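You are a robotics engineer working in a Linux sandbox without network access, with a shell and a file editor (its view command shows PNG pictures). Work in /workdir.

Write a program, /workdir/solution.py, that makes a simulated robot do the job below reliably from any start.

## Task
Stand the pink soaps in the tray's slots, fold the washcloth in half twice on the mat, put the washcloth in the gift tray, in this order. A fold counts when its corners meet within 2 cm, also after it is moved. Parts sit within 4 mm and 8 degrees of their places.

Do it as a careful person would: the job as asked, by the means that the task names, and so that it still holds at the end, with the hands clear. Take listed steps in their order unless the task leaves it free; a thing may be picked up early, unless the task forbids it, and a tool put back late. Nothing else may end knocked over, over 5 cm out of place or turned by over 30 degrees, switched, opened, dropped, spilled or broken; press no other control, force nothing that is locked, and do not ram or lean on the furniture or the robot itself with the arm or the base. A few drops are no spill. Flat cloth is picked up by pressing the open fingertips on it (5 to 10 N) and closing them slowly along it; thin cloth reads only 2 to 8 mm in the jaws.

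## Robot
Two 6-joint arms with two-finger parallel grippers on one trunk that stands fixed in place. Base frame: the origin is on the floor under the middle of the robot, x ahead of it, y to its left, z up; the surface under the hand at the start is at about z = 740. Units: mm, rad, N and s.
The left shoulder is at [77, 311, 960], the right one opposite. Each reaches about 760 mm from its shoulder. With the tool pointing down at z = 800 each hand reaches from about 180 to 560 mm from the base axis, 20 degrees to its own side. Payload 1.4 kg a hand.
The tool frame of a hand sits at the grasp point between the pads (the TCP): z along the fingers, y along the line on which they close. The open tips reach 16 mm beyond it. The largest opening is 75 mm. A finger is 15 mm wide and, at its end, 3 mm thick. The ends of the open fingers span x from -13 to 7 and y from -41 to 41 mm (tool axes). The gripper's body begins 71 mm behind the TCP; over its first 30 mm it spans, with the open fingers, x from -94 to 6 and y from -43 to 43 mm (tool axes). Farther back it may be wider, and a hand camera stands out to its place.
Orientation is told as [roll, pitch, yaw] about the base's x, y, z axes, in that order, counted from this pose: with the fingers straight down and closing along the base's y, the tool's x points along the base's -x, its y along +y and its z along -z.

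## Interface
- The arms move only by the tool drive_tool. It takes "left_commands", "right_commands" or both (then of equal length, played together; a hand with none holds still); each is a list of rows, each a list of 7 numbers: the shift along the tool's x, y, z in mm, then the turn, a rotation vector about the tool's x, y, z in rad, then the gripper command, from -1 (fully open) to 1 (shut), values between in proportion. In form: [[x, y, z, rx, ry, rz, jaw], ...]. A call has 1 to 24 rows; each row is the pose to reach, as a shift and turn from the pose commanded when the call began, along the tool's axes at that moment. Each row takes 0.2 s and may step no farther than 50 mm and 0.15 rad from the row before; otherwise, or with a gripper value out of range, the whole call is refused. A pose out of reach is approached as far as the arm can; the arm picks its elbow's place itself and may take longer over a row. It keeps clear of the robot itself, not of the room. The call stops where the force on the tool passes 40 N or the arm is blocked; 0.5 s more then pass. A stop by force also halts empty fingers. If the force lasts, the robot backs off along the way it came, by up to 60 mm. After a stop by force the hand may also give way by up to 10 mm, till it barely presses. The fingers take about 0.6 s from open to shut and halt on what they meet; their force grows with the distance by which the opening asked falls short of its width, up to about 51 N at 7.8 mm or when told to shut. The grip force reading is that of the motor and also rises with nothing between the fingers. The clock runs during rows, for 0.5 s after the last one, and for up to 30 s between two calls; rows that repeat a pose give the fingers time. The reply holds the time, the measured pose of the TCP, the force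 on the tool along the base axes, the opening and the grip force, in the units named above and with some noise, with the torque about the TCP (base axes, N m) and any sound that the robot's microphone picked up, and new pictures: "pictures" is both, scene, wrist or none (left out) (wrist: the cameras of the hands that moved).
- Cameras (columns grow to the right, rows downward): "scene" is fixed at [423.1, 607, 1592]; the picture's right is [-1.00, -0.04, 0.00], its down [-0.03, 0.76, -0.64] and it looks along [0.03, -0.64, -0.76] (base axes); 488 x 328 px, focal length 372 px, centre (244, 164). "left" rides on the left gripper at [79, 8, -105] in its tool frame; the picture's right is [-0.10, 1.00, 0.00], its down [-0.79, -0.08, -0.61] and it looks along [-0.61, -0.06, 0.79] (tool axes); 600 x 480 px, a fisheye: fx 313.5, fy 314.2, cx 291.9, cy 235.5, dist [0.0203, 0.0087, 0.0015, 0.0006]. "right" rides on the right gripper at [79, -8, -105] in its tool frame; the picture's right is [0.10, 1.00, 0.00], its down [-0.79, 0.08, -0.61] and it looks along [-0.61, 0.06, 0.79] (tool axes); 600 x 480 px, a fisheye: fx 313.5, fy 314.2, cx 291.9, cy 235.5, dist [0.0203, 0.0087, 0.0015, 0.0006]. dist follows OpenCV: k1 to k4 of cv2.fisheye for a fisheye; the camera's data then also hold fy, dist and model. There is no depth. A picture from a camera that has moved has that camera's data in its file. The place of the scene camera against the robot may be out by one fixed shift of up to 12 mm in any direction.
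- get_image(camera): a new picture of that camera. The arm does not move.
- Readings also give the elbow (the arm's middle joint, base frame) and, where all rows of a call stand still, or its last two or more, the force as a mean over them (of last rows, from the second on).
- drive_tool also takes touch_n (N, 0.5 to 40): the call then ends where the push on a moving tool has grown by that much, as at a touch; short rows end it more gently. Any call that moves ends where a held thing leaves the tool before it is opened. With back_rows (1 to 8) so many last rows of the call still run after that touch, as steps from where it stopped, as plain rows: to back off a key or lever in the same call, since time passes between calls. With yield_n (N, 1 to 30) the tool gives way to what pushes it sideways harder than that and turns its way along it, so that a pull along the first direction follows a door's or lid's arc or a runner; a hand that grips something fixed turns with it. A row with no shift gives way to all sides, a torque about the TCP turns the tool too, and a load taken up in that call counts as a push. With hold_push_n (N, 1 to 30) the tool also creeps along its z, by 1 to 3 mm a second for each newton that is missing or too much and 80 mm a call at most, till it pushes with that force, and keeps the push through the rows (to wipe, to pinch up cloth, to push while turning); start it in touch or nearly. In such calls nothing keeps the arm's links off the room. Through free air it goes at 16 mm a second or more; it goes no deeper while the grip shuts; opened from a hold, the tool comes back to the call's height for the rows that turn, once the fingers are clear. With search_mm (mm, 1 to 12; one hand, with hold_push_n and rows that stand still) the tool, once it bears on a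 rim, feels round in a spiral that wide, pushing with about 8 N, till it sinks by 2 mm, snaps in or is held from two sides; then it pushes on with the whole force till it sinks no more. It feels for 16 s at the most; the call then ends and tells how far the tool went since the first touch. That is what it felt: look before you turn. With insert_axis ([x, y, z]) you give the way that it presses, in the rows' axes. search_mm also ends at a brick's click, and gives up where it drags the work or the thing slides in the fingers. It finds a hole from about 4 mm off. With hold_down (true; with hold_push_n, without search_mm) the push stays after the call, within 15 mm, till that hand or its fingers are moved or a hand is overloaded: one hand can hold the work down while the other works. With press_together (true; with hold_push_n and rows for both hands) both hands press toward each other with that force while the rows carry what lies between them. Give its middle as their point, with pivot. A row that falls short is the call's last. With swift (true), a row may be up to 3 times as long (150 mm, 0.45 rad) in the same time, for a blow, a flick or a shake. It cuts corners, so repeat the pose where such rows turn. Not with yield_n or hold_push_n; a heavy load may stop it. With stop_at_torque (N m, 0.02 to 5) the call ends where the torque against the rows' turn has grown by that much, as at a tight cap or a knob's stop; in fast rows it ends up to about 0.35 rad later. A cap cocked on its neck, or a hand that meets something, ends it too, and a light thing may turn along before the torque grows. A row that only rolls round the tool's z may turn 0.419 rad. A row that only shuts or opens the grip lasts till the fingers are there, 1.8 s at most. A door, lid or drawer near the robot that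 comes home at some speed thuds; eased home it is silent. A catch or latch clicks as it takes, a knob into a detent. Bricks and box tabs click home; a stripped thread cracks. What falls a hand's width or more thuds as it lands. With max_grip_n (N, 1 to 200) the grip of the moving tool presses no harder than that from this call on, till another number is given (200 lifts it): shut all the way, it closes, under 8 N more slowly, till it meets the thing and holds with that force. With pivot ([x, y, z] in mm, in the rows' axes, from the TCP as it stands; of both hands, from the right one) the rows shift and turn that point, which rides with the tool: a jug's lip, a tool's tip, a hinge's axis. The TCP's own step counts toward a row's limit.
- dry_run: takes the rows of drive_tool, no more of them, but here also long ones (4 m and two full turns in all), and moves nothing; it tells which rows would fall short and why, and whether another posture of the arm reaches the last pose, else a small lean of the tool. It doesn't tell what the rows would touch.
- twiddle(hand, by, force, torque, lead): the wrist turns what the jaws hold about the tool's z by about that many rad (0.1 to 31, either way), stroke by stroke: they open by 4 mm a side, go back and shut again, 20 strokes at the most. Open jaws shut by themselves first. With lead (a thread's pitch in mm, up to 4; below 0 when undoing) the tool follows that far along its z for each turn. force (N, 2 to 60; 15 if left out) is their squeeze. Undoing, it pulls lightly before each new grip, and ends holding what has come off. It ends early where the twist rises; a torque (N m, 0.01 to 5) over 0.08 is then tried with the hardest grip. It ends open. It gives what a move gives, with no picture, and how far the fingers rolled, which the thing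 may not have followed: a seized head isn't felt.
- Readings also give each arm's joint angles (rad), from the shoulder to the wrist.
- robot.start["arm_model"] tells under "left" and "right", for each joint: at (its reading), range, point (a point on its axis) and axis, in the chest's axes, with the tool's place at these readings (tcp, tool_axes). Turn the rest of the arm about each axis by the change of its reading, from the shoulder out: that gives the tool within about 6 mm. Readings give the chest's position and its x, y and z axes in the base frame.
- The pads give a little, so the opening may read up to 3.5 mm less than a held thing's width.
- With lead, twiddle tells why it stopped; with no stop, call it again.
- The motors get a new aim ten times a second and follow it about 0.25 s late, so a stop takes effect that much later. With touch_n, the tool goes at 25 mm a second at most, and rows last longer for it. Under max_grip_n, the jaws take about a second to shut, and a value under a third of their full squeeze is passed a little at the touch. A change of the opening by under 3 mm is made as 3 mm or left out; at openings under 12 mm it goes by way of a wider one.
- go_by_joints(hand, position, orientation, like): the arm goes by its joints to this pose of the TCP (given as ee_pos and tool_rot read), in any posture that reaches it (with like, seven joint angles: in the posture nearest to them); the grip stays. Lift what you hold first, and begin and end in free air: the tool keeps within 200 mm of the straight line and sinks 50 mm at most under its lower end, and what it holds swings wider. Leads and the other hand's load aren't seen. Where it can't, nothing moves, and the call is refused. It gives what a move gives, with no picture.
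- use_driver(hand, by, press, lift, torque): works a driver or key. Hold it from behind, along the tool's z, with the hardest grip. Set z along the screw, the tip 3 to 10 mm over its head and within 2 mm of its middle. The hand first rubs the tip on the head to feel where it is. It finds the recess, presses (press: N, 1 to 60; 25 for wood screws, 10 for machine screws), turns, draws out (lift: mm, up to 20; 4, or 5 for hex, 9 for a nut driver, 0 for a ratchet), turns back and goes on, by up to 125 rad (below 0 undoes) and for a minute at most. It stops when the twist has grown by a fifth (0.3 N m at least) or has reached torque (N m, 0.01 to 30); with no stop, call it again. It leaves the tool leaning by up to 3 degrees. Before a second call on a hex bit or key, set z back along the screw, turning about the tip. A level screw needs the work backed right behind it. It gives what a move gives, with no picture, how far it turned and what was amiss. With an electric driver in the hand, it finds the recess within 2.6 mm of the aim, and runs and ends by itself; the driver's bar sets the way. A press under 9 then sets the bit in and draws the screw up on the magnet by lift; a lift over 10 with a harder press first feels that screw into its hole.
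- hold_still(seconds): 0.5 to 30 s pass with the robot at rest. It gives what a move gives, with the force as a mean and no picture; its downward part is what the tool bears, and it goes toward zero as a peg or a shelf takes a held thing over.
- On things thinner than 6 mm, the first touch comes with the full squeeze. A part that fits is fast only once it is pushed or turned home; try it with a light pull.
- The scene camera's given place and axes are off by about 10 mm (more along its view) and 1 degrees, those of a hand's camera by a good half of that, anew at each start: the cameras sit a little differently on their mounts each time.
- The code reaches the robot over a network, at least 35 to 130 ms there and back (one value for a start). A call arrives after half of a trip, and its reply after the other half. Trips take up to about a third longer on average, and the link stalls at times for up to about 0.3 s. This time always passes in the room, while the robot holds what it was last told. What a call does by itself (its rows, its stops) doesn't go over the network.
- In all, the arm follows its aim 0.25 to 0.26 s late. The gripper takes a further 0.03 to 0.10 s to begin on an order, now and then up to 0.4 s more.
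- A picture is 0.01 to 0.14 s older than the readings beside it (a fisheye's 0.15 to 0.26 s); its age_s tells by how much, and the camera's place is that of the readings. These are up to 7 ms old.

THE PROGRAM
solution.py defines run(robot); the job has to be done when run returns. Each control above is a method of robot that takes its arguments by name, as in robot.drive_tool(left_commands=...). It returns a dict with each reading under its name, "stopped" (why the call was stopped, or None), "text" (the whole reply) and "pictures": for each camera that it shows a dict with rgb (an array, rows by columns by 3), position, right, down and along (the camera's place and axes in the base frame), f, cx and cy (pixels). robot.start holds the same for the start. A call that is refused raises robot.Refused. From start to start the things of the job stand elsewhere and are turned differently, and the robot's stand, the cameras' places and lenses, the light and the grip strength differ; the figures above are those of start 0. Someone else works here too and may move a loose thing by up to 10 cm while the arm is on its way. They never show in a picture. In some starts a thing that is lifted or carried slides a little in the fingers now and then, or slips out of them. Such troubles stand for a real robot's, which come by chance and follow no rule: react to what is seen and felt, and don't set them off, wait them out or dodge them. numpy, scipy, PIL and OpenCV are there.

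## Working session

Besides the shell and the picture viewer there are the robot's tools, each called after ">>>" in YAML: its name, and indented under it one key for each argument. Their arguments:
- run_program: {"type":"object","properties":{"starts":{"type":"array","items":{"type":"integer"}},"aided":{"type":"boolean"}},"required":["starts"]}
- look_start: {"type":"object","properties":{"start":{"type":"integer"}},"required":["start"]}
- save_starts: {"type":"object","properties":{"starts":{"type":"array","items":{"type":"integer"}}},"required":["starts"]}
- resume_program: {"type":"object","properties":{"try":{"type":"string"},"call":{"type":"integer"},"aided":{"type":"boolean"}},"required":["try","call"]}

Start 0 reads:
time_s: 0.0
left_ee_pos: [267.6, 459.6, 960.9]
left_tool_rot: [0.007, -0.002, 0.002]
left_force: [-0.5, -0.2, -0.5]
left_moment: [0.02, 0.02, 0.0]
left_width: 75.0
left_gripper_force: 0.1
left_joint angles: [-0.562, 0.096, 0.0, 1.799, 1.239, 1.576, -0.56]
left_elbow: [98.0, 324.1, 1222.9]
right_ee_pos: [307.8, -125.4, 987.2]
right_tool_rot: [0.009, 0.0, 0.003]
right_force: [0.3, -0.5, -0.2]
right_moment: [0.0, -0.01, 0.01]
right_width: 75.0
right_gripper_force: 0.0
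right_joint angles: [0.536, 0.258, 0.0, 1.504, 1.375, 1.564, 0.532]
right_elbow: [134.9, -255.1, 1214.9]
chest position: [0.0, -0.1, 960.0]
chest axes: [[1.0, 0.0, 0.0], [0.0, 1.0, 0.0], [0.0, 0.0, 1.0]]
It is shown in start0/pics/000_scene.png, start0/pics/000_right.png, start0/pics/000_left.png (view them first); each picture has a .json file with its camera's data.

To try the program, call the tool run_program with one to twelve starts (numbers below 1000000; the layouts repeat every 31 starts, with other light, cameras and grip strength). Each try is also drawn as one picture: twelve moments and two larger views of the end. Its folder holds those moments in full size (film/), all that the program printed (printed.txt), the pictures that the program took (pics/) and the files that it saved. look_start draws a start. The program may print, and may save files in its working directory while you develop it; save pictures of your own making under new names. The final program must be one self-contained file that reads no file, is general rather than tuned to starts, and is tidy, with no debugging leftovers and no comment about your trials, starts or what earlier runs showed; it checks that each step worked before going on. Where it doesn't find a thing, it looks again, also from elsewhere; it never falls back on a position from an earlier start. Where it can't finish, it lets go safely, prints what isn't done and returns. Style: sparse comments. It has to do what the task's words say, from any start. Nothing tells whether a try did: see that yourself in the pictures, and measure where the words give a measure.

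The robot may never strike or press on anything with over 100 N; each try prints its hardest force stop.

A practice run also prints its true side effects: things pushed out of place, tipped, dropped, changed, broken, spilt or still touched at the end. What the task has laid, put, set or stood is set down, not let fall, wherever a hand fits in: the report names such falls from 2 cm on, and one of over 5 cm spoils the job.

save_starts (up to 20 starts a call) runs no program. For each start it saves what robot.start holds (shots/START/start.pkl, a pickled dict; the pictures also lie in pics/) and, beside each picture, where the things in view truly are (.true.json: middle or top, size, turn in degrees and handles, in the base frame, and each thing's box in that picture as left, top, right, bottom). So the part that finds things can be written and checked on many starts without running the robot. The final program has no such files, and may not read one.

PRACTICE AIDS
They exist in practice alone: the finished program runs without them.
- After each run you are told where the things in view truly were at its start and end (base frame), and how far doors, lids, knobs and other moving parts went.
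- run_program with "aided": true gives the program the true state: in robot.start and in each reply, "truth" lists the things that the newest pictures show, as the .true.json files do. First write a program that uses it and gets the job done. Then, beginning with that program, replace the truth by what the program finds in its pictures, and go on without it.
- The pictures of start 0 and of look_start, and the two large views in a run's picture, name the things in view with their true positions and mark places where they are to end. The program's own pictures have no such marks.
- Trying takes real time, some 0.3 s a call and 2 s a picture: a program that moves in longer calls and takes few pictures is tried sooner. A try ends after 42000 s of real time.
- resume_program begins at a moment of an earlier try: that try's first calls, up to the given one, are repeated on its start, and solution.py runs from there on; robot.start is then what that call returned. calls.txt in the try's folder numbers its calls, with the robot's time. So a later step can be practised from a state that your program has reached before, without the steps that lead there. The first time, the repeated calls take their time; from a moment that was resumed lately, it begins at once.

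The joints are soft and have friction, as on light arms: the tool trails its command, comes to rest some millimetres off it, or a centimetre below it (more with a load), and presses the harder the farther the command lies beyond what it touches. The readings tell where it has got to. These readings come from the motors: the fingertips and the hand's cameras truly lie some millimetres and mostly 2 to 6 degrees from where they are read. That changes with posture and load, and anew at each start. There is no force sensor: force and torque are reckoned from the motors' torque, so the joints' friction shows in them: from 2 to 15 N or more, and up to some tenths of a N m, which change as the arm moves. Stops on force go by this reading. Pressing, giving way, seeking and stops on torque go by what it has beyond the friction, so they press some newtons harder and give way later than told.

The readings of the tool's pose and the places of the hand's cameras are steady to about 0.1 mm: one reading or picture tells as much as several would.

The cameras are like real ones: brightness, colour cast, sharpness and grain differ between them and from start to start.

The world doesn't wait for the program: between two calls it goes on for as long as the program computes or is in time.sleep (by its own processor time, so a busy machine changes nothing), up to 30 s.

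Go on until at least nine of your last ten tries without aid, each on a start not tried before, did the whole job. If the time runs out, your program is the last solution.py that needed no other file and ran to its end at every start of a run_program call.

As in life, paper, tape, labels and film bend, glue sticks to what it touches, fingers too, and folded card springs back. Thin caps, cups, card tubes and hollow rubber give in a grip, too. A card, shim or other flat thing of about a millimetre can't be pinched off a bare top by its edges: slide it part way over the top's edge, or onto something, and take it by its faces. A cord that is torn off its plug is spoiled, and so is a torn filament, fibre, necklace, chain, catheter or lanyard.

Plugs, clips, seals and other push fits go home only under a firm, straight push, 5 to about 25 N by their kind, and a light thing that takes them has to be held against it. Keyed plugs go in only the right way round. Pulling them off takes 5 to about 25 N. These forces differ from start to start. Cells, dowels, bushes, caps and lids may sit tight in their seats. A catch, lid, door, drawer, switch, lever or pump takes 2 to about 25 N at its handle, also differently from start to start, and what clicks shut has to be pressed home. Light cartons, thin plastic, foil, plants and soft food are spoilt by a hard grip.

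```bash
cd /workdir; ls -laR . | head -50; cat start0/pics/*.json; nproc; free -g; python3 -c "import cv2, scipy, numpy; print(cv2.__version__, scipy.__version__, numpy.__version__)"; pip list 2>/dev/null
```

```text
.:
total 16
drwxr-xr-x  4 agent agent 4096 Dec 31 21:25 .
drwxr-xr-x 22 root  root  4096 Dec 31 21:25 ..
drwxr-xr-x  2 agent agent 4096 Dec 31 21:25 pics
drwxr-xr-x  3 agent agent 4096 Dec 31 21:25 start0

./pics:
total 8
drwxr-xr-x 2 agent agent 4096 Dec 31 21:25 .
drwxr-xr-x 4 agent agent 4096 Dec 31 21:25 ..

./start0:
total 12
drwxr-xr-x 3 agent agent 4096 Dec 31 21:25 .
drwxr-xr-x 4 agent agent 4096 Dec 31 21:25 ..
drwxr-xr-x 2 agent agent 4096 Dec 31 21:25 pics

./start0/pics:
total 984
drwxr-xr-x 2 agent agent   4096 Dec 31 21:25 .
drwxr-xr-x 3 agent agent   4096 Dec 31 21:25 ..
-rw-r--r-- 1 agent agent    272 Jan  1  1970 000_left.json
-rw-r--r-- 1 agent agent 398692 Jan  1  1970 000_left.png
-rw-r--r-- 1 agent agent    272 Jan  1  1970 000_right.json
-rw-r--r-- 1 agent agent 351818 Jan  1  1970 000_right.png
-rw-r--r-- 1 agent agent    194 Jan  1  1970 000_scene.json
-rw-r--r-- 1 agent agent 230833 Jan  1  1970 000_scene.png
{"position": [187.5, 466.9, 1065.4], "right": [0.0946, 0.9955, 0.0074], "down": [0.7868, -0.0794, 0.6121], "along": [0.6099, -0.0521, -0.7908], "f": 313.5, "cx": 291.9, "cy": 235.5, "fy": 314.2, "dist": [0.0203, 0.0087, 0.0015, 0.0006], "model": "fisheye", "age_s": 0.203}{"position": [228.7, -134.3, 1091.6], "right": [-0.1028, 0.9947, 0.0077], "down": [0.7878, 0.0767, 0.6112], "along": [0.6074, 0.0689, -0.7915], "f": 313.5, "cx": 291.9, "cy": 235.5, "fy": 314.2, "dist": [0.0203, 0.0087, 0.0015, 0.0006], "model": "fisheye", "age_s": 0.207}{"position": [423.1, 607.0, 1592.0], "right": [-0.9992, -0.0389, 0.0], "down": [-0.0297, 0.764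, -0.6445], "along": [0.025, -0.644, -0.7646], "f": 371.8, "cx": 244.0, "cy": 164.0, "age_s": 0.015}2
               total        used        free      shared  buff/cache   available
Mem:               3           0           3           0           0           3
Swap:              0           0           0
4.12.0 1.16.1 2.3.5
```

View /workdir/start0/pics/000_scene.png

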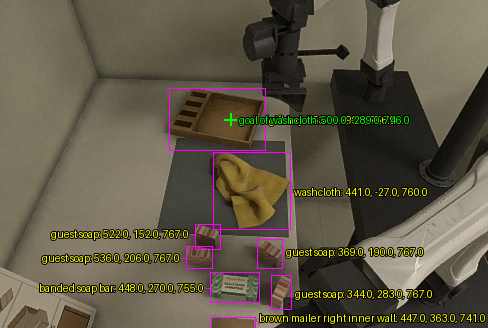

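View /workdir/start0/pics/000_right.png

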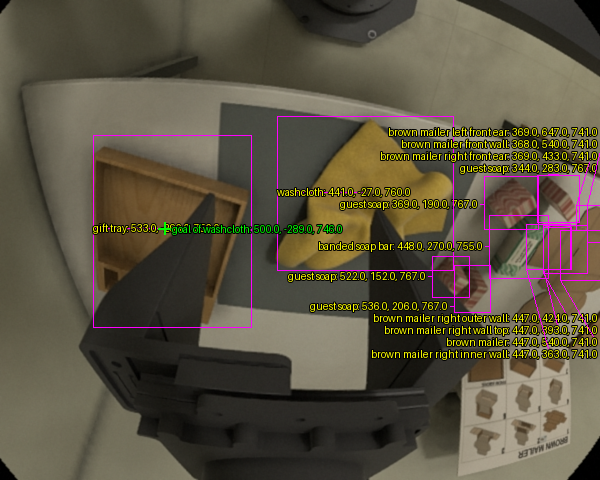

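View /workdir/start0/pics/000_left.png

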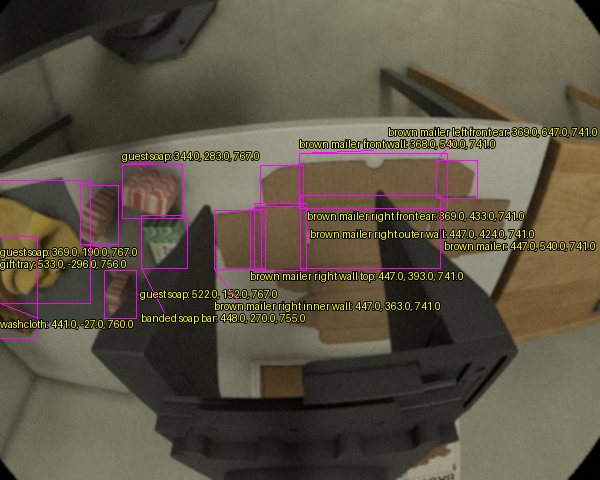

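>>> save_starts:
  starts: [0,1,2,3,4,5,6,7,8,9,10,11,12,13,14,15,16,17,18,19]

```text
shots/0: start.pkl, pics/000_scene.true.json, pics/000_right.true.json, pics/000_left.true.json
shots/1: start.pkl, pics/000_scene.true.json, pics/000_right.true.json, pics/000_left.true.json
shots/2: start.pkl, pics/000_scene.true.json, pics/000_right.true.json, pics/000_left.true.json
shots/3: start.pkl, pics/000_scene.true.json, pics/000_right.true.json, pics/000_left.true.json
shots/4: start.pkl, pics/000_scene.true.json, pics/000_right.true.json, pics/000_left.true.json
shots/5: start.pkl, pics/000_scene.true.json, pics/000_right.true.json, pics/000_left.true.json
shots/6: start.pkl, pics/000_scene.true.json, pics/000_right.true.json, pics/000_left.true.json
shots/7: start.pkl, pics/000_scene.true.json, pics/000_right.true.json, pics/000_left.true.json
shots/8: start.pkl, pics/000_scene.true.json, pics/000_right.true.json, pics/000_left.true.json
shots/9: start.pkl, pics/000_scene.true.json, pics/000_right.true.json, pics/000_left.true.json
shots/10: start.pkl, pics/000_scene.true.json, pics/000_right.true.json, pics/000_left.true.json
shots/11: start.pkl, pics/000_scene.true.json, pics/000_right.true.json, pics/000_left.true.json
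shots/12: start.pkl, pics/000_scene.true.json, pics/000_right.true.json, pics/000_left.true.json
shots/13: start.pkl, pics/000_scene.true.json, pics/000_right.true.json, pics/000_left.true.json
shots/14: start.pkl, pics/000_scene.true.json, pics/000_right.true.json, pics/000_left.true.json
shots/15: start.pkl, pics/000_scene.true.json, pics/000_right.true.json, pics/000_left.true.json
shots/16: start.pkl, pics/000_scene.true.json, pics/000_right.true.json, pics/000_left.true.json
shots/17: start.pkl, pics/000_scene.true.json, pics/000_right.true.json, pics/000_left.true.json
shots/18: start.pkl, pics/000_scene.true.json, pics/000_right.true.json, pics/000_left.true.json
shots/19: start.pkl, pics/000_scene.true.json, pics/000_right.true.json, pics/000_left.true.json
```

```bash
cd /workdir; ls -R shots/0; cat shots/0/pics/000_scene.true.json; echo; python3 -c "
import pickle,pprint
d=pickle.load(open('shots/0/start.pkl','rb'))
for k,v in d.items():
    if k=='pictures':
        for c,p in v.items(): print(c,{a:(b if a!='rgb' else b.shape) for a,b in p.items()})
    else: print(k); pprint.pprint(v,width=200)
"
```

```text
shots/0:
pics
start.pkl

shots/0/pics:
000_left.json
000_left.png
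000_left.true.json
000_right.json
000_right.png
000_right.true.json
000_scene.json
000_scene.png
000_scene.true.json
{"time_s": 0.0, "things": [{"name": "gift tray", "centre": [533.0, -296.0, 756.0], "size": [260.0, 208.0, 30.0], "yaw": -12.0, "tilt": 1, "foot_top_z": [740.0, 772.0], "box": [169, 88, 265, 150]}, {"name": "guest soap", "centre": [344.0, 283.0, 767.0], "size": [54.0, 24.0, 54.0], "yaw": -115.0, "tilt": 0, "foot_top_z": [740.0, 794.0], "box": [271, 275, 291, 309]}, {"name": "guest soap", "centre": [536.0, 206.0, 767.0], "size": [54.0, 24.0, 54.0], "yaw": -7.0, "tilt": 0, "foot_top_z": [740.0, 794.0], "box": [186, 246, 212, 268]}, {"name": "guest soap", "centre": [369.0, 190.0, 767.0], "size": [54.0, 24.0, 54.0], "yaw": -35.0, "tilt": 0, "foot_top_z": [740.0, 794.0], "box": [257, 239, 282, 268]}, {"name": "guest soap", "centre": [522.0, 152.0, 767.0], "size": [54.0, 24.0, 54.0], "yaw": 161.0, "tilt": 0, "foot_top_z": [740.0, 794.0], "box": [195, 224, 220, 249]}, {"name": "washcloth", "centre": [441.0, -27.0, 760.0], "corners": [[518.0, -118.0, 767.0], [516.0, -23.0, 752.0], [392.0, 100.0, 747.0], [309.0, -40.0, 754.0]], "top_z": 798.0, "own_corners": [[454.0, -25.0, 745.0], [529.0, -109.0, 745.0], [321.0, -20.0, 745.0], [446.0, 112.0, 746.0]], "lies_open": 0.4, "box": [213, 152, 290, 229]}, {"name": "mat", "top": [488.0, -40.0, 742.0], "size": [340.0, 340.0], "yaw": -90.0}, {"name": "gift tray", "top": [500.0, -289.0, 746.0], "size": [180.0, 196.0], "yaw": -12.0}, {"name": "brown mailer right front ear", "centre": [369.0, 433.0, 741.0], "handles": [[373.0, 416.0, 741.0]], "moves": "turns", "axis": [-1.0, 0.0, 0.0], "pivot": [367.0, 455.0, 741.0], "now": -0.0, "shut_open": [90.0, 0.0]}, {"name": "brown mailer front wall", "centre": [368.0, 540.0, 741.0], "moves":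 "turns", "axis": [0.0, 1.0, 0.0], "pivot": [396.0, 540.0, 741.0], "now": 0.0, "shut_open": [90.0, 0.0]}, {"name": "brown mailer right outer wall", "centre": [447.0, 424.0, 741.0], "moves": "turns", "axis": [-1.0, 0.0, 0.0], "pivot": [447.0, 452.0, 741.0], "now": -0.0, "shut_open": [90.0, 0.0]}, {"name": "brown mailer right wall top", "centre": [447.0, 393.0, 741.0], "moves": "turns", "axis": [-1.0, 0.0, 0.0], "pivot": [447.0, 397.0, 741.0], "now": -0.0, "shut_open": [90.0, 0.0]}, {"name": "brown mailer", "centre": [447.0, 540.0, 741.0], "size": [176.0, 103.0, 3.0], "yaw": -90.0, "tilt": 0, "foot_top_z": [740.0, 743.0]}, {"name": "brown mailer right inner wall", "centre": [447.0, 363.0, 741.0], "handles": [[447.0, 344.0, 741.0]], "moves": "turns", "axis": [-1.0, 0.0, 0.0], "pivot": [447.0, 390.0, 741.0], "now": -0.0, "shut_open": [90.0, 0.0], "box": [211, 317, 255, 328]}, {"name": "brown mailer left front ear", "centre": [369.0, 647.0, 741.0], "handles": [[373.0, 664.0, 741.0]], "moves": "turns", "axis": [1.0, 0.0, 0.0], "pivot": [367.0, 625.0, 741.0], "now": -0.0, "shut_open": [90.0, 0.0]}, {"name": "banded soap bar", "centre": [448.0, 270.0, 755.0], "size": [105.0, 51.0, 30.0], "yaw": -4.0, "tilt": 0, "foot_top_z": [740.0, 770.0], "box": [210, 272, 259, 302]}]}
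stopped
None
text
('time_s: 0.0\n'
 'left_ee_pos: [267.6, 459.6, 960.9]\n'
 'left_tool_rot: [0.007, -0.002, 0.002]\n'
 'left_force: [-0.5, -0.2, -0.5]\n'
 'left_moment: [0.02, 0.02, 0.0]\n'
 'left_width: 75.0\n'
 'left_gripper_force: 0.1\n'
 'left_joint angles: [-0.562, 0.096, 0.0, 1.799, 1.239, 1.576, -0.56]\n'
 'left_elbow: [98.0, 324.1, 1222.9]\n'
 'right_ee_pos: [307.8, -125.4, 987.2]\n'
 'right_tool_rot: [0.009, 0.0, 0.003]\n'
 'right_force: [0.3, -0.5, -0.2]\n'
 'right_moment: [0.0, -0.01, 0.01]\n'
 'right_width: 75.0\n'
 'right_gripper_force: 0.0\n'
 'right_joint angles: [0.536, 0.258, 0.0, 1.504, 1.375, 1.564, 0.532]\n'
 'right_elbow: [134.9, -255.1, 1214.9]\n'
 'chest position: [0.0, -0.1, 960.0]\n'
 'chest axes: [[1.0, 0.0, 0.0], [0.0, 1.0, 0.0], [0.0, 0.0, 1.0]]')
time_s
0.0
left_ee_pos
[267.6, 459.6, 960.9]
left_tool_rot
[0.007, -0.002, 0.002]
left_force
[-0.5, -0.2, -0.5]
left_moment
[0.02, 0.02, 0.0]
left_width
75.0
left_gripper_force
0.1
left_joint angles
[-0.562, 0.096, 0.0, 1.799, 1.239, 1.576, -0.56]
left_elbow
[98.0, 324.1, 1222.9]
right_ee_pos
[307.8, -125.4, 987.2]
right_tool_rot
[0.009, 0.0, 0.003]
right_force
[0.3, -0.5, -0.2]
right_moment
[0.0, -0.01, 0.01]
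right_width
75.0
right_gripper_force
0.0
right_joint angles
[0.536, 0.258, 0.0, 1.504, 1.375, 1.564, 0.532]
right_elbow
[134.9, -255.1, 1214.9]
chest position
[0.0, -0.1, 960.0]
chest axes
[[1.0, 0.0, 0.0], [0.0, 1.0, 0.0], [0.0, 0.0, 1.0]]
scene {'position': array([ 423.1,  607. , 1592. ]), 'right': array([-0.9992, -0.0389,  0.    ]), 'down': array([-0.0297,  0.764 , -0.6445]), 'along': array([ 0.025 , -0.644 , -0.7646]), 'f': 371.8, 'cx': 244.0, 'cy': 164.0, 'age_s': 0.015, 'rgb': (328, 488, 3)}
right {'position': array([ 228.7, -134.3, 1091.6]), 'right': array([-0.1028,  0.9947,  0.0077]), 'down': array([0.7878, 0.0767, 0.6112]), 'along': array([ 0.6074,  0.0689, -0.7915]), 'f': 313.5, 'cx': 291.9, 'cy': 235.5, 'fy': 314.2, 'dist': array([0.0203, 0.0087, 0.0015, 0.0006]), 'model': 'fisheye', 'age_s': 0.207, 'rgb': (480, 600, 3)}
left {'position': array([ 187.5,  466.9, 1065.4]), 'right': array([0.0946, 0.9955, 0.0074]), 'down': array([ 0.7868, -0.0794,  0.6121]), 'along': array([ 0.6099, -0.0521, -0.7908]), 'f': 313.5, 'cx': 291.9, 'cy': 235.5, 'fy': 314.2, 'dist': array([0.0203, 0.0087, 0.0015, 0.0006]), 'model': 'fisheye', 'age_s': 0.203, 'rgb': (480, 600, 3)}
arm_model
{'left': {'at': [-0.56269, 0.09547, 0.0, 1.80031, 1.23971, 1.57621, -0.56077],
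          'axis': [[0.0, 0.0, -1.0], [-0.5334, 0.8459, 0.0], [0.0, 0.0, 0.0], [-0.5334, 0.8459, 0.0], [-0.5334, 0.8459, 0.0], [0.8458, 0.5334, 0.0061], [-0.0023, -0.0078, 1.0]],
          'point': [[60.0, 300.0, -40.9], [76.9, 310.6, 0.0], [76.9, 310.6, 0.0], [98.2, 324.1, 262.8], [310.8, 458.1, 241.4], [344.6, 479.5, 167.7], [311.3, 458.7, 132.1]],
          'range': [[-2.58309, 3.01942], [-1.53589, 2.05949], [0.0, 0.0], [0.03491, 3.05433], [-1.53589, 1.53589], [0.03491, 3.10669], [-2.05949, 2.05949]],
          'slides': [False, False, False, False, False, False, False],
          'tcp': [267.6, 459.6, 1.0],
          'tool_axes': [[-1.0, -0.0018, -0.0023], [-0.0019, 1.0, 0.0078], [0.0023, 0.0078, -1.0]]},
 'right': {'at': [0.53582, 0.25813, 0.0, 1.5043, 1.37549, 1.56382, 0.53163],
           'axis': [[0.0, 0.0, 1.0], [-0.5106, 0.8598, 0.0], [0.0, 0.0, 0.0], [-0.5106, 0.8598, 0.0], [-0.5106, 0.8598, 0.0], [-0.8598, -0.5106, -0.0036], [-0.0005, 0.0079, -1.0]],
           'point': [[60.0, -300.0, -40.9], [77.2, -289.8, 0.0], [77.2, -289.8, 0.0], [135.1, -255.4, 255.3], [351.7, -126.7, 267.5], [386.0, -106.5, 193.6], [352.0, -126.3, 158.2]],
           'range': [[-2.58309, 3.01942], [-1.53589, 2.05949], [0.0, 0.0], [0.03491, 3.05433], [-1.53589, 1.53589], [0.03491, 3.10669], [-2.05949, 2.05949]],
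           'slides': [False, False, False, False, False, False, False],
           'tcp': [307.9, -125.5, 27.2],
           'tool_axes': [[-1.0, -0.0043, 0.0004], [-0.0043, 1.0, 0.0079], [-0.0005, 0.0079, -1.0]]}}
```

>>> save_starts:
  starts: [20,21,22,23,24,25,26,27,28,29,30]

```text
shots/20: start.pkl, pics/000_scene.true.json, pics/000_right.true.json, pics/000_left.true.json
shots/21: start.pkl, pics/000_scene.true.json, pics/000_right.true.json, pics/000_left.true.json
shots/22: start.pkl, pics/000_scene.true.json, pics/000_right.true.json, pics/000_left.true.json
shots/23: start.pkl, pics/000_scene.true.json, pics/000_right.true.json, pics/000_left.true.json
shots/24: start.pkl, pics/000_scene.true.json, pics/000_right.true.json, pics/000_left.true.json
shots/25: start.pkl, pics/000_scene.true.json, pics/000_right.true.json, pics/000_left.true.json
shots/26: start.pkl, pics/000_scene.true.json, pics/000_right.true.json, pics/000_left.true.json
shots/27: start.pkl, pics/000_scene.true.json, pics/000_right.true.json, pics/000_left.true.json
shots/28: start.pkl, pics/000_scene.true.json, pics/000_right.true.json, pics/000_left.true.json
shots/29: start.pkl, pics/000_scene.true.json, pics/000_right.true.json, pics/000_left.true.json
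shots/30: start.pkl, pics/000_scene.true.json, pics/000_right.true.json, pics/000_left.true.json
```

```bash
cd /workdir; mkdir -p dev out; cat > dev/mont.py <<'E'
import pickle, numpy as np, cv2, json
for part,(a,b) in enumerate([(0,12),(12,24),(24,31)]):
    ims=[]
    for s in range(a,b):
        d=pickle.load(open(f'shots/{s}/start.pkl','rb'))
        im=d['pictures']['scene']['rgb'][:,:,::-1].copy()
        cv2.putText(im,str(s),(5,20),0,0.7,(0,0,255),2)
        ims.append(im)
    while len(ims)%4: ims.append(np.zeros_like(ims[0]))
    cv2.imwrite(f'out/scenes{part}.png',np.vstack([np.hstack(ims[i:i+4]) for i in range(0,len(ims),4)]))
for s in range(31):
    d=pickle.load(open(f'shots/{s}/start.pkl','rb'))
    print(s,'L',d['left_ee_pos'],'R',d['right_ee_pos'],'cam',d['pictures']['scene']['position'],d['pictures']['scene']['f'], d['chest position'])
    seen=set()
    for c in ['scene','right','left']:
      t=json.load(open(f'shots/{s}/pics/000_{c}.true.json'))
      for o in t['things']:
        if 'mailer ' in o['name']: continue
        key=(o['name'],tuple(o.get('centre',o.get('top'))))
        if key in seen: continue
        seen.add(key)
        if o['name']=='washcloth': print('    ',o['name'],o['centre'],o['own_corners'],o['lies_open'],o['top_z'])
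        else: print('    ',o['name'],o.get('centre',o.get('top')),o.get('size'),o.get('yaw'))
E
python3 dev/mont.py > out/layouts.txt; head -120 out/layouts.txt
```

```text
0 L [267.6, 459.6, 960.9] R [307.8, -125.4, 987.2] cam [ 423.1  607.  1592. ] 371.8 [0.0, -0.1, 960.0]
     gift tray [533.0, -296.0, 756.0] [260.0, 208.0, 30.0] -12.0
     guest soap [344.0, 283.0, 767.0] [54.0, 24.0, 54.0] -115.0
     guest soap [536.0, 206.0, 767.0] [54.0, 24.0, 54.0] -7.0
     guest soap [369.0, 190.0, 767.0] [54.0, 24.0, 54.0] -35.0
     guest soap [522.0, 152.0, 767.0] [54.0, 24.0, 54.0] 161.0
     washcloth [441.0, -27.0, 760.0] [[454.0, -25.0, 745.0], [529.0, -109.0, 745.0], [321.0, -20.0, 745.0], [446.0, 112.0, 746.0]] 0.4 798.0
     mat [488.0, -40.0, 742.0] [340.0, 340.0] -90.0
     gift tray [500.0, -289.0, 746.0] [180.0, 196.0] -12.0
     brown mailer [447.0, 540.0, 741.0] [176.0, 103.0, 3.0] -90.0
     banded soap bar [448.0, 270.0, 755.0] [105.0, 51.0, 30.0] -4.0
1 L [249.7, 476.2, 960.5] R [262.6, -76.4, 1018.1] cam [ 685.6  744.1 1374.8] 450.6 [-0.1, 0.1, 960.1]
     gift tray [568.0, -210.0, 756.0] [260.0, 208.0, 30.0] 105.0
     guest soap [261.0, 250.0, 767.0] [54.0, 24.0, 54.0] -158.0
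     guest soap [550.0, 205.0, 767.0] [54.0, 24.0, 54.0] 149.0
     guest soap [629.0, 141.0, 767.0] [54.0, 24.0, 54.0] -44.0
     guest soap [397.0, 220.0, 767.0] [54.0, 24.0, 54.0] -118.0
     washcloth [341.0, 23.0, 760.0] [[354.0, 25.0, 745.0], [429.0, -59.0, 745.0], [221.0, 30.0, 745.0], [346.0, 162.0, 746.0]] 0.4 798.0
     mat [388.0, 10.0, 742.0] [340.0, 340.0] -90.0
     gift tray [577.0, -243.0, 746.0] [180.0, 196.0] 105.0
     brown mailer [347.0, 590.0, 741.0] [176.0, 103.0, 3.0] -90.0
     banded soap bar [348.0, 320.0, 755.0] [105.0, 51.0, 30.0] -4.0
2 L [309.7, 127.4, 962.3] R [313.5, -116.0, 961.8] cam [ 796.8  469.4 1346. ] 385.2 [-0.1, -0.1, 960.1]
     gift tray [484.0, -313.0, 756.0] [260.0, 208.0, 30.0] -12.0
     guest soap [293.0, 177.0, 767.0] [54.0, 24.0, 54.0] -174.0
     guest soap [415.0, 161.0, 767.0] [54.0, 24.0, 54.0] -81.0
     guest soap [294.0, 248.0, 767.0] [54.0, 24.0, 54.0] -110.0
     guest soap [509.0, 208.0, 767.0] [54.0, 24.0, 54.0] 148.0
     washcloth [391.0, -27.0, 760.0] [[404.0, -25.0, 745.0], [479.0, -109.0, 745.0], [271.0, -20.0, 745.0], [396.0, 112.0, 746.0]] 0.4 798.0
     mat [438.0, -40.0, 742.0] [340.0, 340.0] -90.0
     gift tray [451.0, -306.0, 746.0] [180.0, 196.0] -12.0
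     banded soap bar [398.0, 270.0, 755.0] [105.0, 51.0, 30.0] -4.0
3 L [266.8, 454.2, 1007.5] R [341.4, -198.9, 962.5] cam [ 106.5  429.9 1645.1] 297.8 [0.1, -0.2, 959.9]
     gift tray [546.0, -293.0, 756.0] [260.0, 208.0, 30.0] 122.0
     guest soap [399.0, 190.0, 767.0] [54.0, 24.0, 54.0] -114.0
     guest soap [522.0, 168.0, 767.0] [54.0, 24.0, 54.0] 6.0
     guest soap [677.0, 191.0, 767.0] [54.0, 24.0, 54.0] -10.0
     guest soap [602.0, 160.0, 767.0] [54.0, 24.0, 54.0] 48.0
     washcloth [441.0, -27.0, 760.0] [[454.0, -25.0, 745.0], [529.0, -109.0, 745.0], [321.0, -20.0, 745.0], [446.0, 112.0, 746.0]] 0.4 798.0
     mat [488.0, -40.0, 742.0] [340.0, 340.0] -90.0
     gift tray [564.0, -321.0, 746.0] [180.0, 196.0] 122.0
     brown mailer [447.0, 540.0, 741.0] [176.0, 103.0, 3.0] -90.0
     banded soap bar [448.0, 270.0, 755.0] [105.0, 51.0, 30.0] -4.0
4 L [273.9, -1.1, 963.6] R [320.8, -335.0, 1008.2] cam [1058.8  109.2 1778.4] 431.1 [0.1, 0.0, 960.0]
     gift tray [195.0, -584.0, 755.0] [260.0, 208.0, 30.0] -135.0
     guest soap [487.0, -83.0, 767.0] [54.0, 24.0, 54.0] -21.0
     guest soap [703.0, -199.0, 767.0] [54.0, 24.0, 54.0] -98.0
     guest soap [696.0, -322.0, 767.0] [54.0, 24.0, 54.0] -39.0
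     guest soap [583.0, -172.0, 767.0] [54.0, 24.0, 54.0] -130.0
     washcloth [389.0, -357.0, 760.0] [[398.0, -368.0, 745.0], [369.0, -477.0, 745.0], [326.0, -259.0, 745.0], [507.0, -284.0, 747.0]] 0.39 792.0
     mat [423.0, -338.0, 742.0] [340.0, 340.0] -135.0
     gift tray [219.0, -560.0, 745.0] [180.0, 196.0] -135.0
     banded soap bar [614.0, -91.0, 755.0] [105.0, 51.0, 30.0] -49.0
5 L [251.9, 474.5, 961.1] R [310.9, -119.8, 987.4] cam [ 635.7  711.  1433.5] 378.3 [0.1, 0.0, 960.0]
     gift tray [495.0, -287.0, 756.0] [260.0, 208.0, 30.0] -80.0
     guest soap [343.0, 256.0, 767.0] [54.0, 24.0, 54.0] -88.0
     guest soap [411.0, 240.0, 767.0] [54.0, 24.0, 54.0] -92.0
     guest soap [487.0, 257.0, 767.0] [54.0, 24.0, 54.0] -4.0
     guest soap [579.0, 298.0, 767.0] [54.0, 24.0, 54.0] -169.0
     washcloth [422.0, 40.0, 760.0] [[472.0, 52.0, 745.0], [494.0, -48.0, 745.0], [294.0, 36.0, 742.0], [412.0, 183.0, 746.0]] 0.41 795.0
     mat [488.0, 10.0, 742.0] [340.0, 340.0] -90.0
     gift tray [489.0, -254.0, 746.0] [180.0, 196.0] -80.0
     brown mailer [447.0, 590.0, 741.0] [176.0, 103.0, 3.0] -90.0
     banded soap bar [448.0, 320.0, 755.0] [105.0, 51.0, 30.0] -4.0
6 L [280.3, 434.9, 1009.1] R [290.8, -162.2, 989.7] cam [ 414.5  500.7 1691.4] 371.5 [0.1, 0.1, 960.1]
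     gift tray [581.0, -365.0, 756.0] [260.0, 208.0, 30.0] 66.0
     guest soap [482.0, 109.0, 767.0] [54.0, 24.0, 54.0] 68.0
     guest soap [573.0, 238.0, 767.0] [54.0, 24.0, 54.0] -119.0
     guest soap [352.0, 141.0, 767.0] [54.0, 24.0, 54.0] 149.0
     guest soap [605.0, 128.0, 767.0] [54.0, 24.0, 54.0] 61.0
     washcloth [441.0, -77.0, 760.0] [[454.0, -75.0, 745.0], [529.0, -159.0, 745.0], [321.0, -70.0, 745.0], [446.0, 62.0, 746.0]] 0.4 798.0
     mat [488.0, -90.0, 742.0] [340.0, 340.0] -90.0
     gift tray [567.0, -397.0, 746.0] [180.0, 196.0] 66.0
     brown mailer [447.0, 490.0, 741.0] [176.0, 103.0, 3.0] -90.0
7 L [285.0, 432.5, 960.2] R [298.5, -147.9, 982.1] cam [ 601.9  589.8 1574.4] 425.5 [0.1, 0.3, 960.0]
     gift tray [449.0, -356.0, 756.0] [260.0, 208.0, 30.0] 75.0
     guest soap [344.0, 201.0, 767.0] [54.0, 24.0, 54.0] 61.0
     guest soap [479.0, 119.0, 767.0] [54.0, 24.0, 54.0] 144.0
     guest soap [377.0, 120.0, 767.0] [54.0, 24.0, 54.0] -49.0
     guest soap [700.0, 112.0, 767.0] [54.0, 24.0, 54.0] -26.0
     washcloth [374.0, -91.0, 757.0] [[392.0, -96.0, 744.0], [461.0, -188.0, 745.0], [288.0, -112.0, 677.0], [361.0, 46.0, 746.0]] 0.39 793.0
     mat [488.0, -90.0, 742.0] [340.0, 340.0] -90.0
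     gift tray [441.0, -389.0, 746.0] [180.0, 196.0] 75.0
     brown mailer [447.0, 490.0, 741.0] [176.0, 103.0, 3.0] -90.0
8 L [271.8, -14.4, 964.2] R [352.1, -366.7, 962.3] cam [ 897.9 -294.8 1578.2] 331.8 [0.1, 0.0, 960.1]
     gift tray [248.0, -549.0, 756.0] [260.0, 208.0, 30.0] -159.0
     guest soap [515.0, 22.0, 767.0] [54.0, 24.0, 54.0] -154.0
     guest soap [557.0, -174.0, 767.0] [54.0, 24.0, 54.0] -32.0
     guest soap [744.0, -294.0, 767.0] [54.0, 24.0, 54.0] -80.0
     guest soap [609.0, -339.0, 767.0] [54.0, 24.0, 54.0] 45.0
     washcloth [359.0, -283.0, 760.0] [[410.0, -317.0, 745.0], [350.0, -385.0, 745.0], [289.0, -199.0, 747.0], [457.0, -164.0, 746.0]] 0.38 794.0
     mat [387.0, -303.0, 742.0] [340.0, 340.0] -135.0
     gift tray [279.0, -536.0, 746.0] [180.0, 196.0] -159.0
     banded soap bar [578.0, -55.0, 755.0] [105.0, 51.0, 30.0] -49.0
9 L [247.6, 480.9, 1008.6] R [267.0, -60.3, 989.1] cam [ 578.7  754.6 1481.8] 427.7 [-0.0, -0.0, 959.9]
     gift tray [561.0, -225.0, 756.0] [260.0, 208.0, 30.0] -8.0
     guest soap [346.0, 241.0, 767.0] [54.0, 24.0, 54.0] -136.0
     guest soap [629.0, 297.0, 767.0] [54.0, 24.0, 54.0] 1.0
     guest soap [443.0, 223.0, 767.0] [54.0, 24.0, 54.0] 157.0
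     guest soap [528.0, 237.0, 767.0] [54.0, 24.0, 54.0] 45.0
     washcloth [441.0, 23.0, 760.0] [[454.0, 25.0, 745.0], [529.0, -59.0, 745.0], [321.0, 30.0, 745.0], [446.0, 162.0, 746.0]] 0.4 798.0
     mat [488.0, 10.0, 742.0] [340.0, 340.0] -90.0
     gift tray [527.0, -220.0, 746.0] [180.0, 196.0] -8.0
     brown mailer [447.0, 590.0, 741.0] [176.0, 103.0, 3.0] -90.0
     banded soap bar [448.0, 320.0, 755.0] [105.0, 51.0, 30.0] -4.0
10 L [272.5, 454.1, 960.4] R [300.4, -148.2, 962.1] cam [ 557.5  776.1 1333.4] 450.6 [0.1, 0.1, 960.0]
     gift tray [421.0, -287.0, 756.0] [260.0, 208.0, 30.0] -84.0
     guest soap [305.0, 183.0, 767.0] [54.0, 24.0, 54.0] 2.0
     guest soap [499.0, 148.0, 767.0] [54.0, 24.0, 54.0] 168.0
     guest soap [443.0, 204.0, 767.0] [54.0, 24.0, 54.0] -178.0
     guest soap [611.0, 164.0, 767.0] [54.0, 24.0, 54.0] -14.0
     washcloth [423.0, -45.0, 762.0] [[435.0, -42.0, 745.0], [510.0, -128.0, 745.0], [305.0, -41.0, 745.0], [429.0, 93.0, 746.0]] 0.39 800.0
     mat [438.0, -40.0, 742.0] [340.0, 340.0] -90.0
     gift tray [418.0, -253.0, 747.0] [180.0, 196.0] -84.0
     brown mailer [397.0, 540.0, 741.0] [176.0, 103.0, 3.0] -90.0
11 L [246.9, 479.2, 993.8] R [320.4, -91.9, 962.2] cam [ 571.1  759.3 1456.7] 450.6 [-0.1, 0.2, 959.9]
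     gift tray [612.0, -166.0, 756.0] [260.0, 208.0, 30.0] -74.0
     guest soap [252.0, 233.0, 767.0] [54.0, 24.0, 54.0] -66.0
     guest soap [455.0, 305.0, 767.0] [54.0, 24.0, 54.0] 58.0
     guest soap [523.0, 196.0, 767.0] [54.0, 24.0, 54.0] 149.0
```

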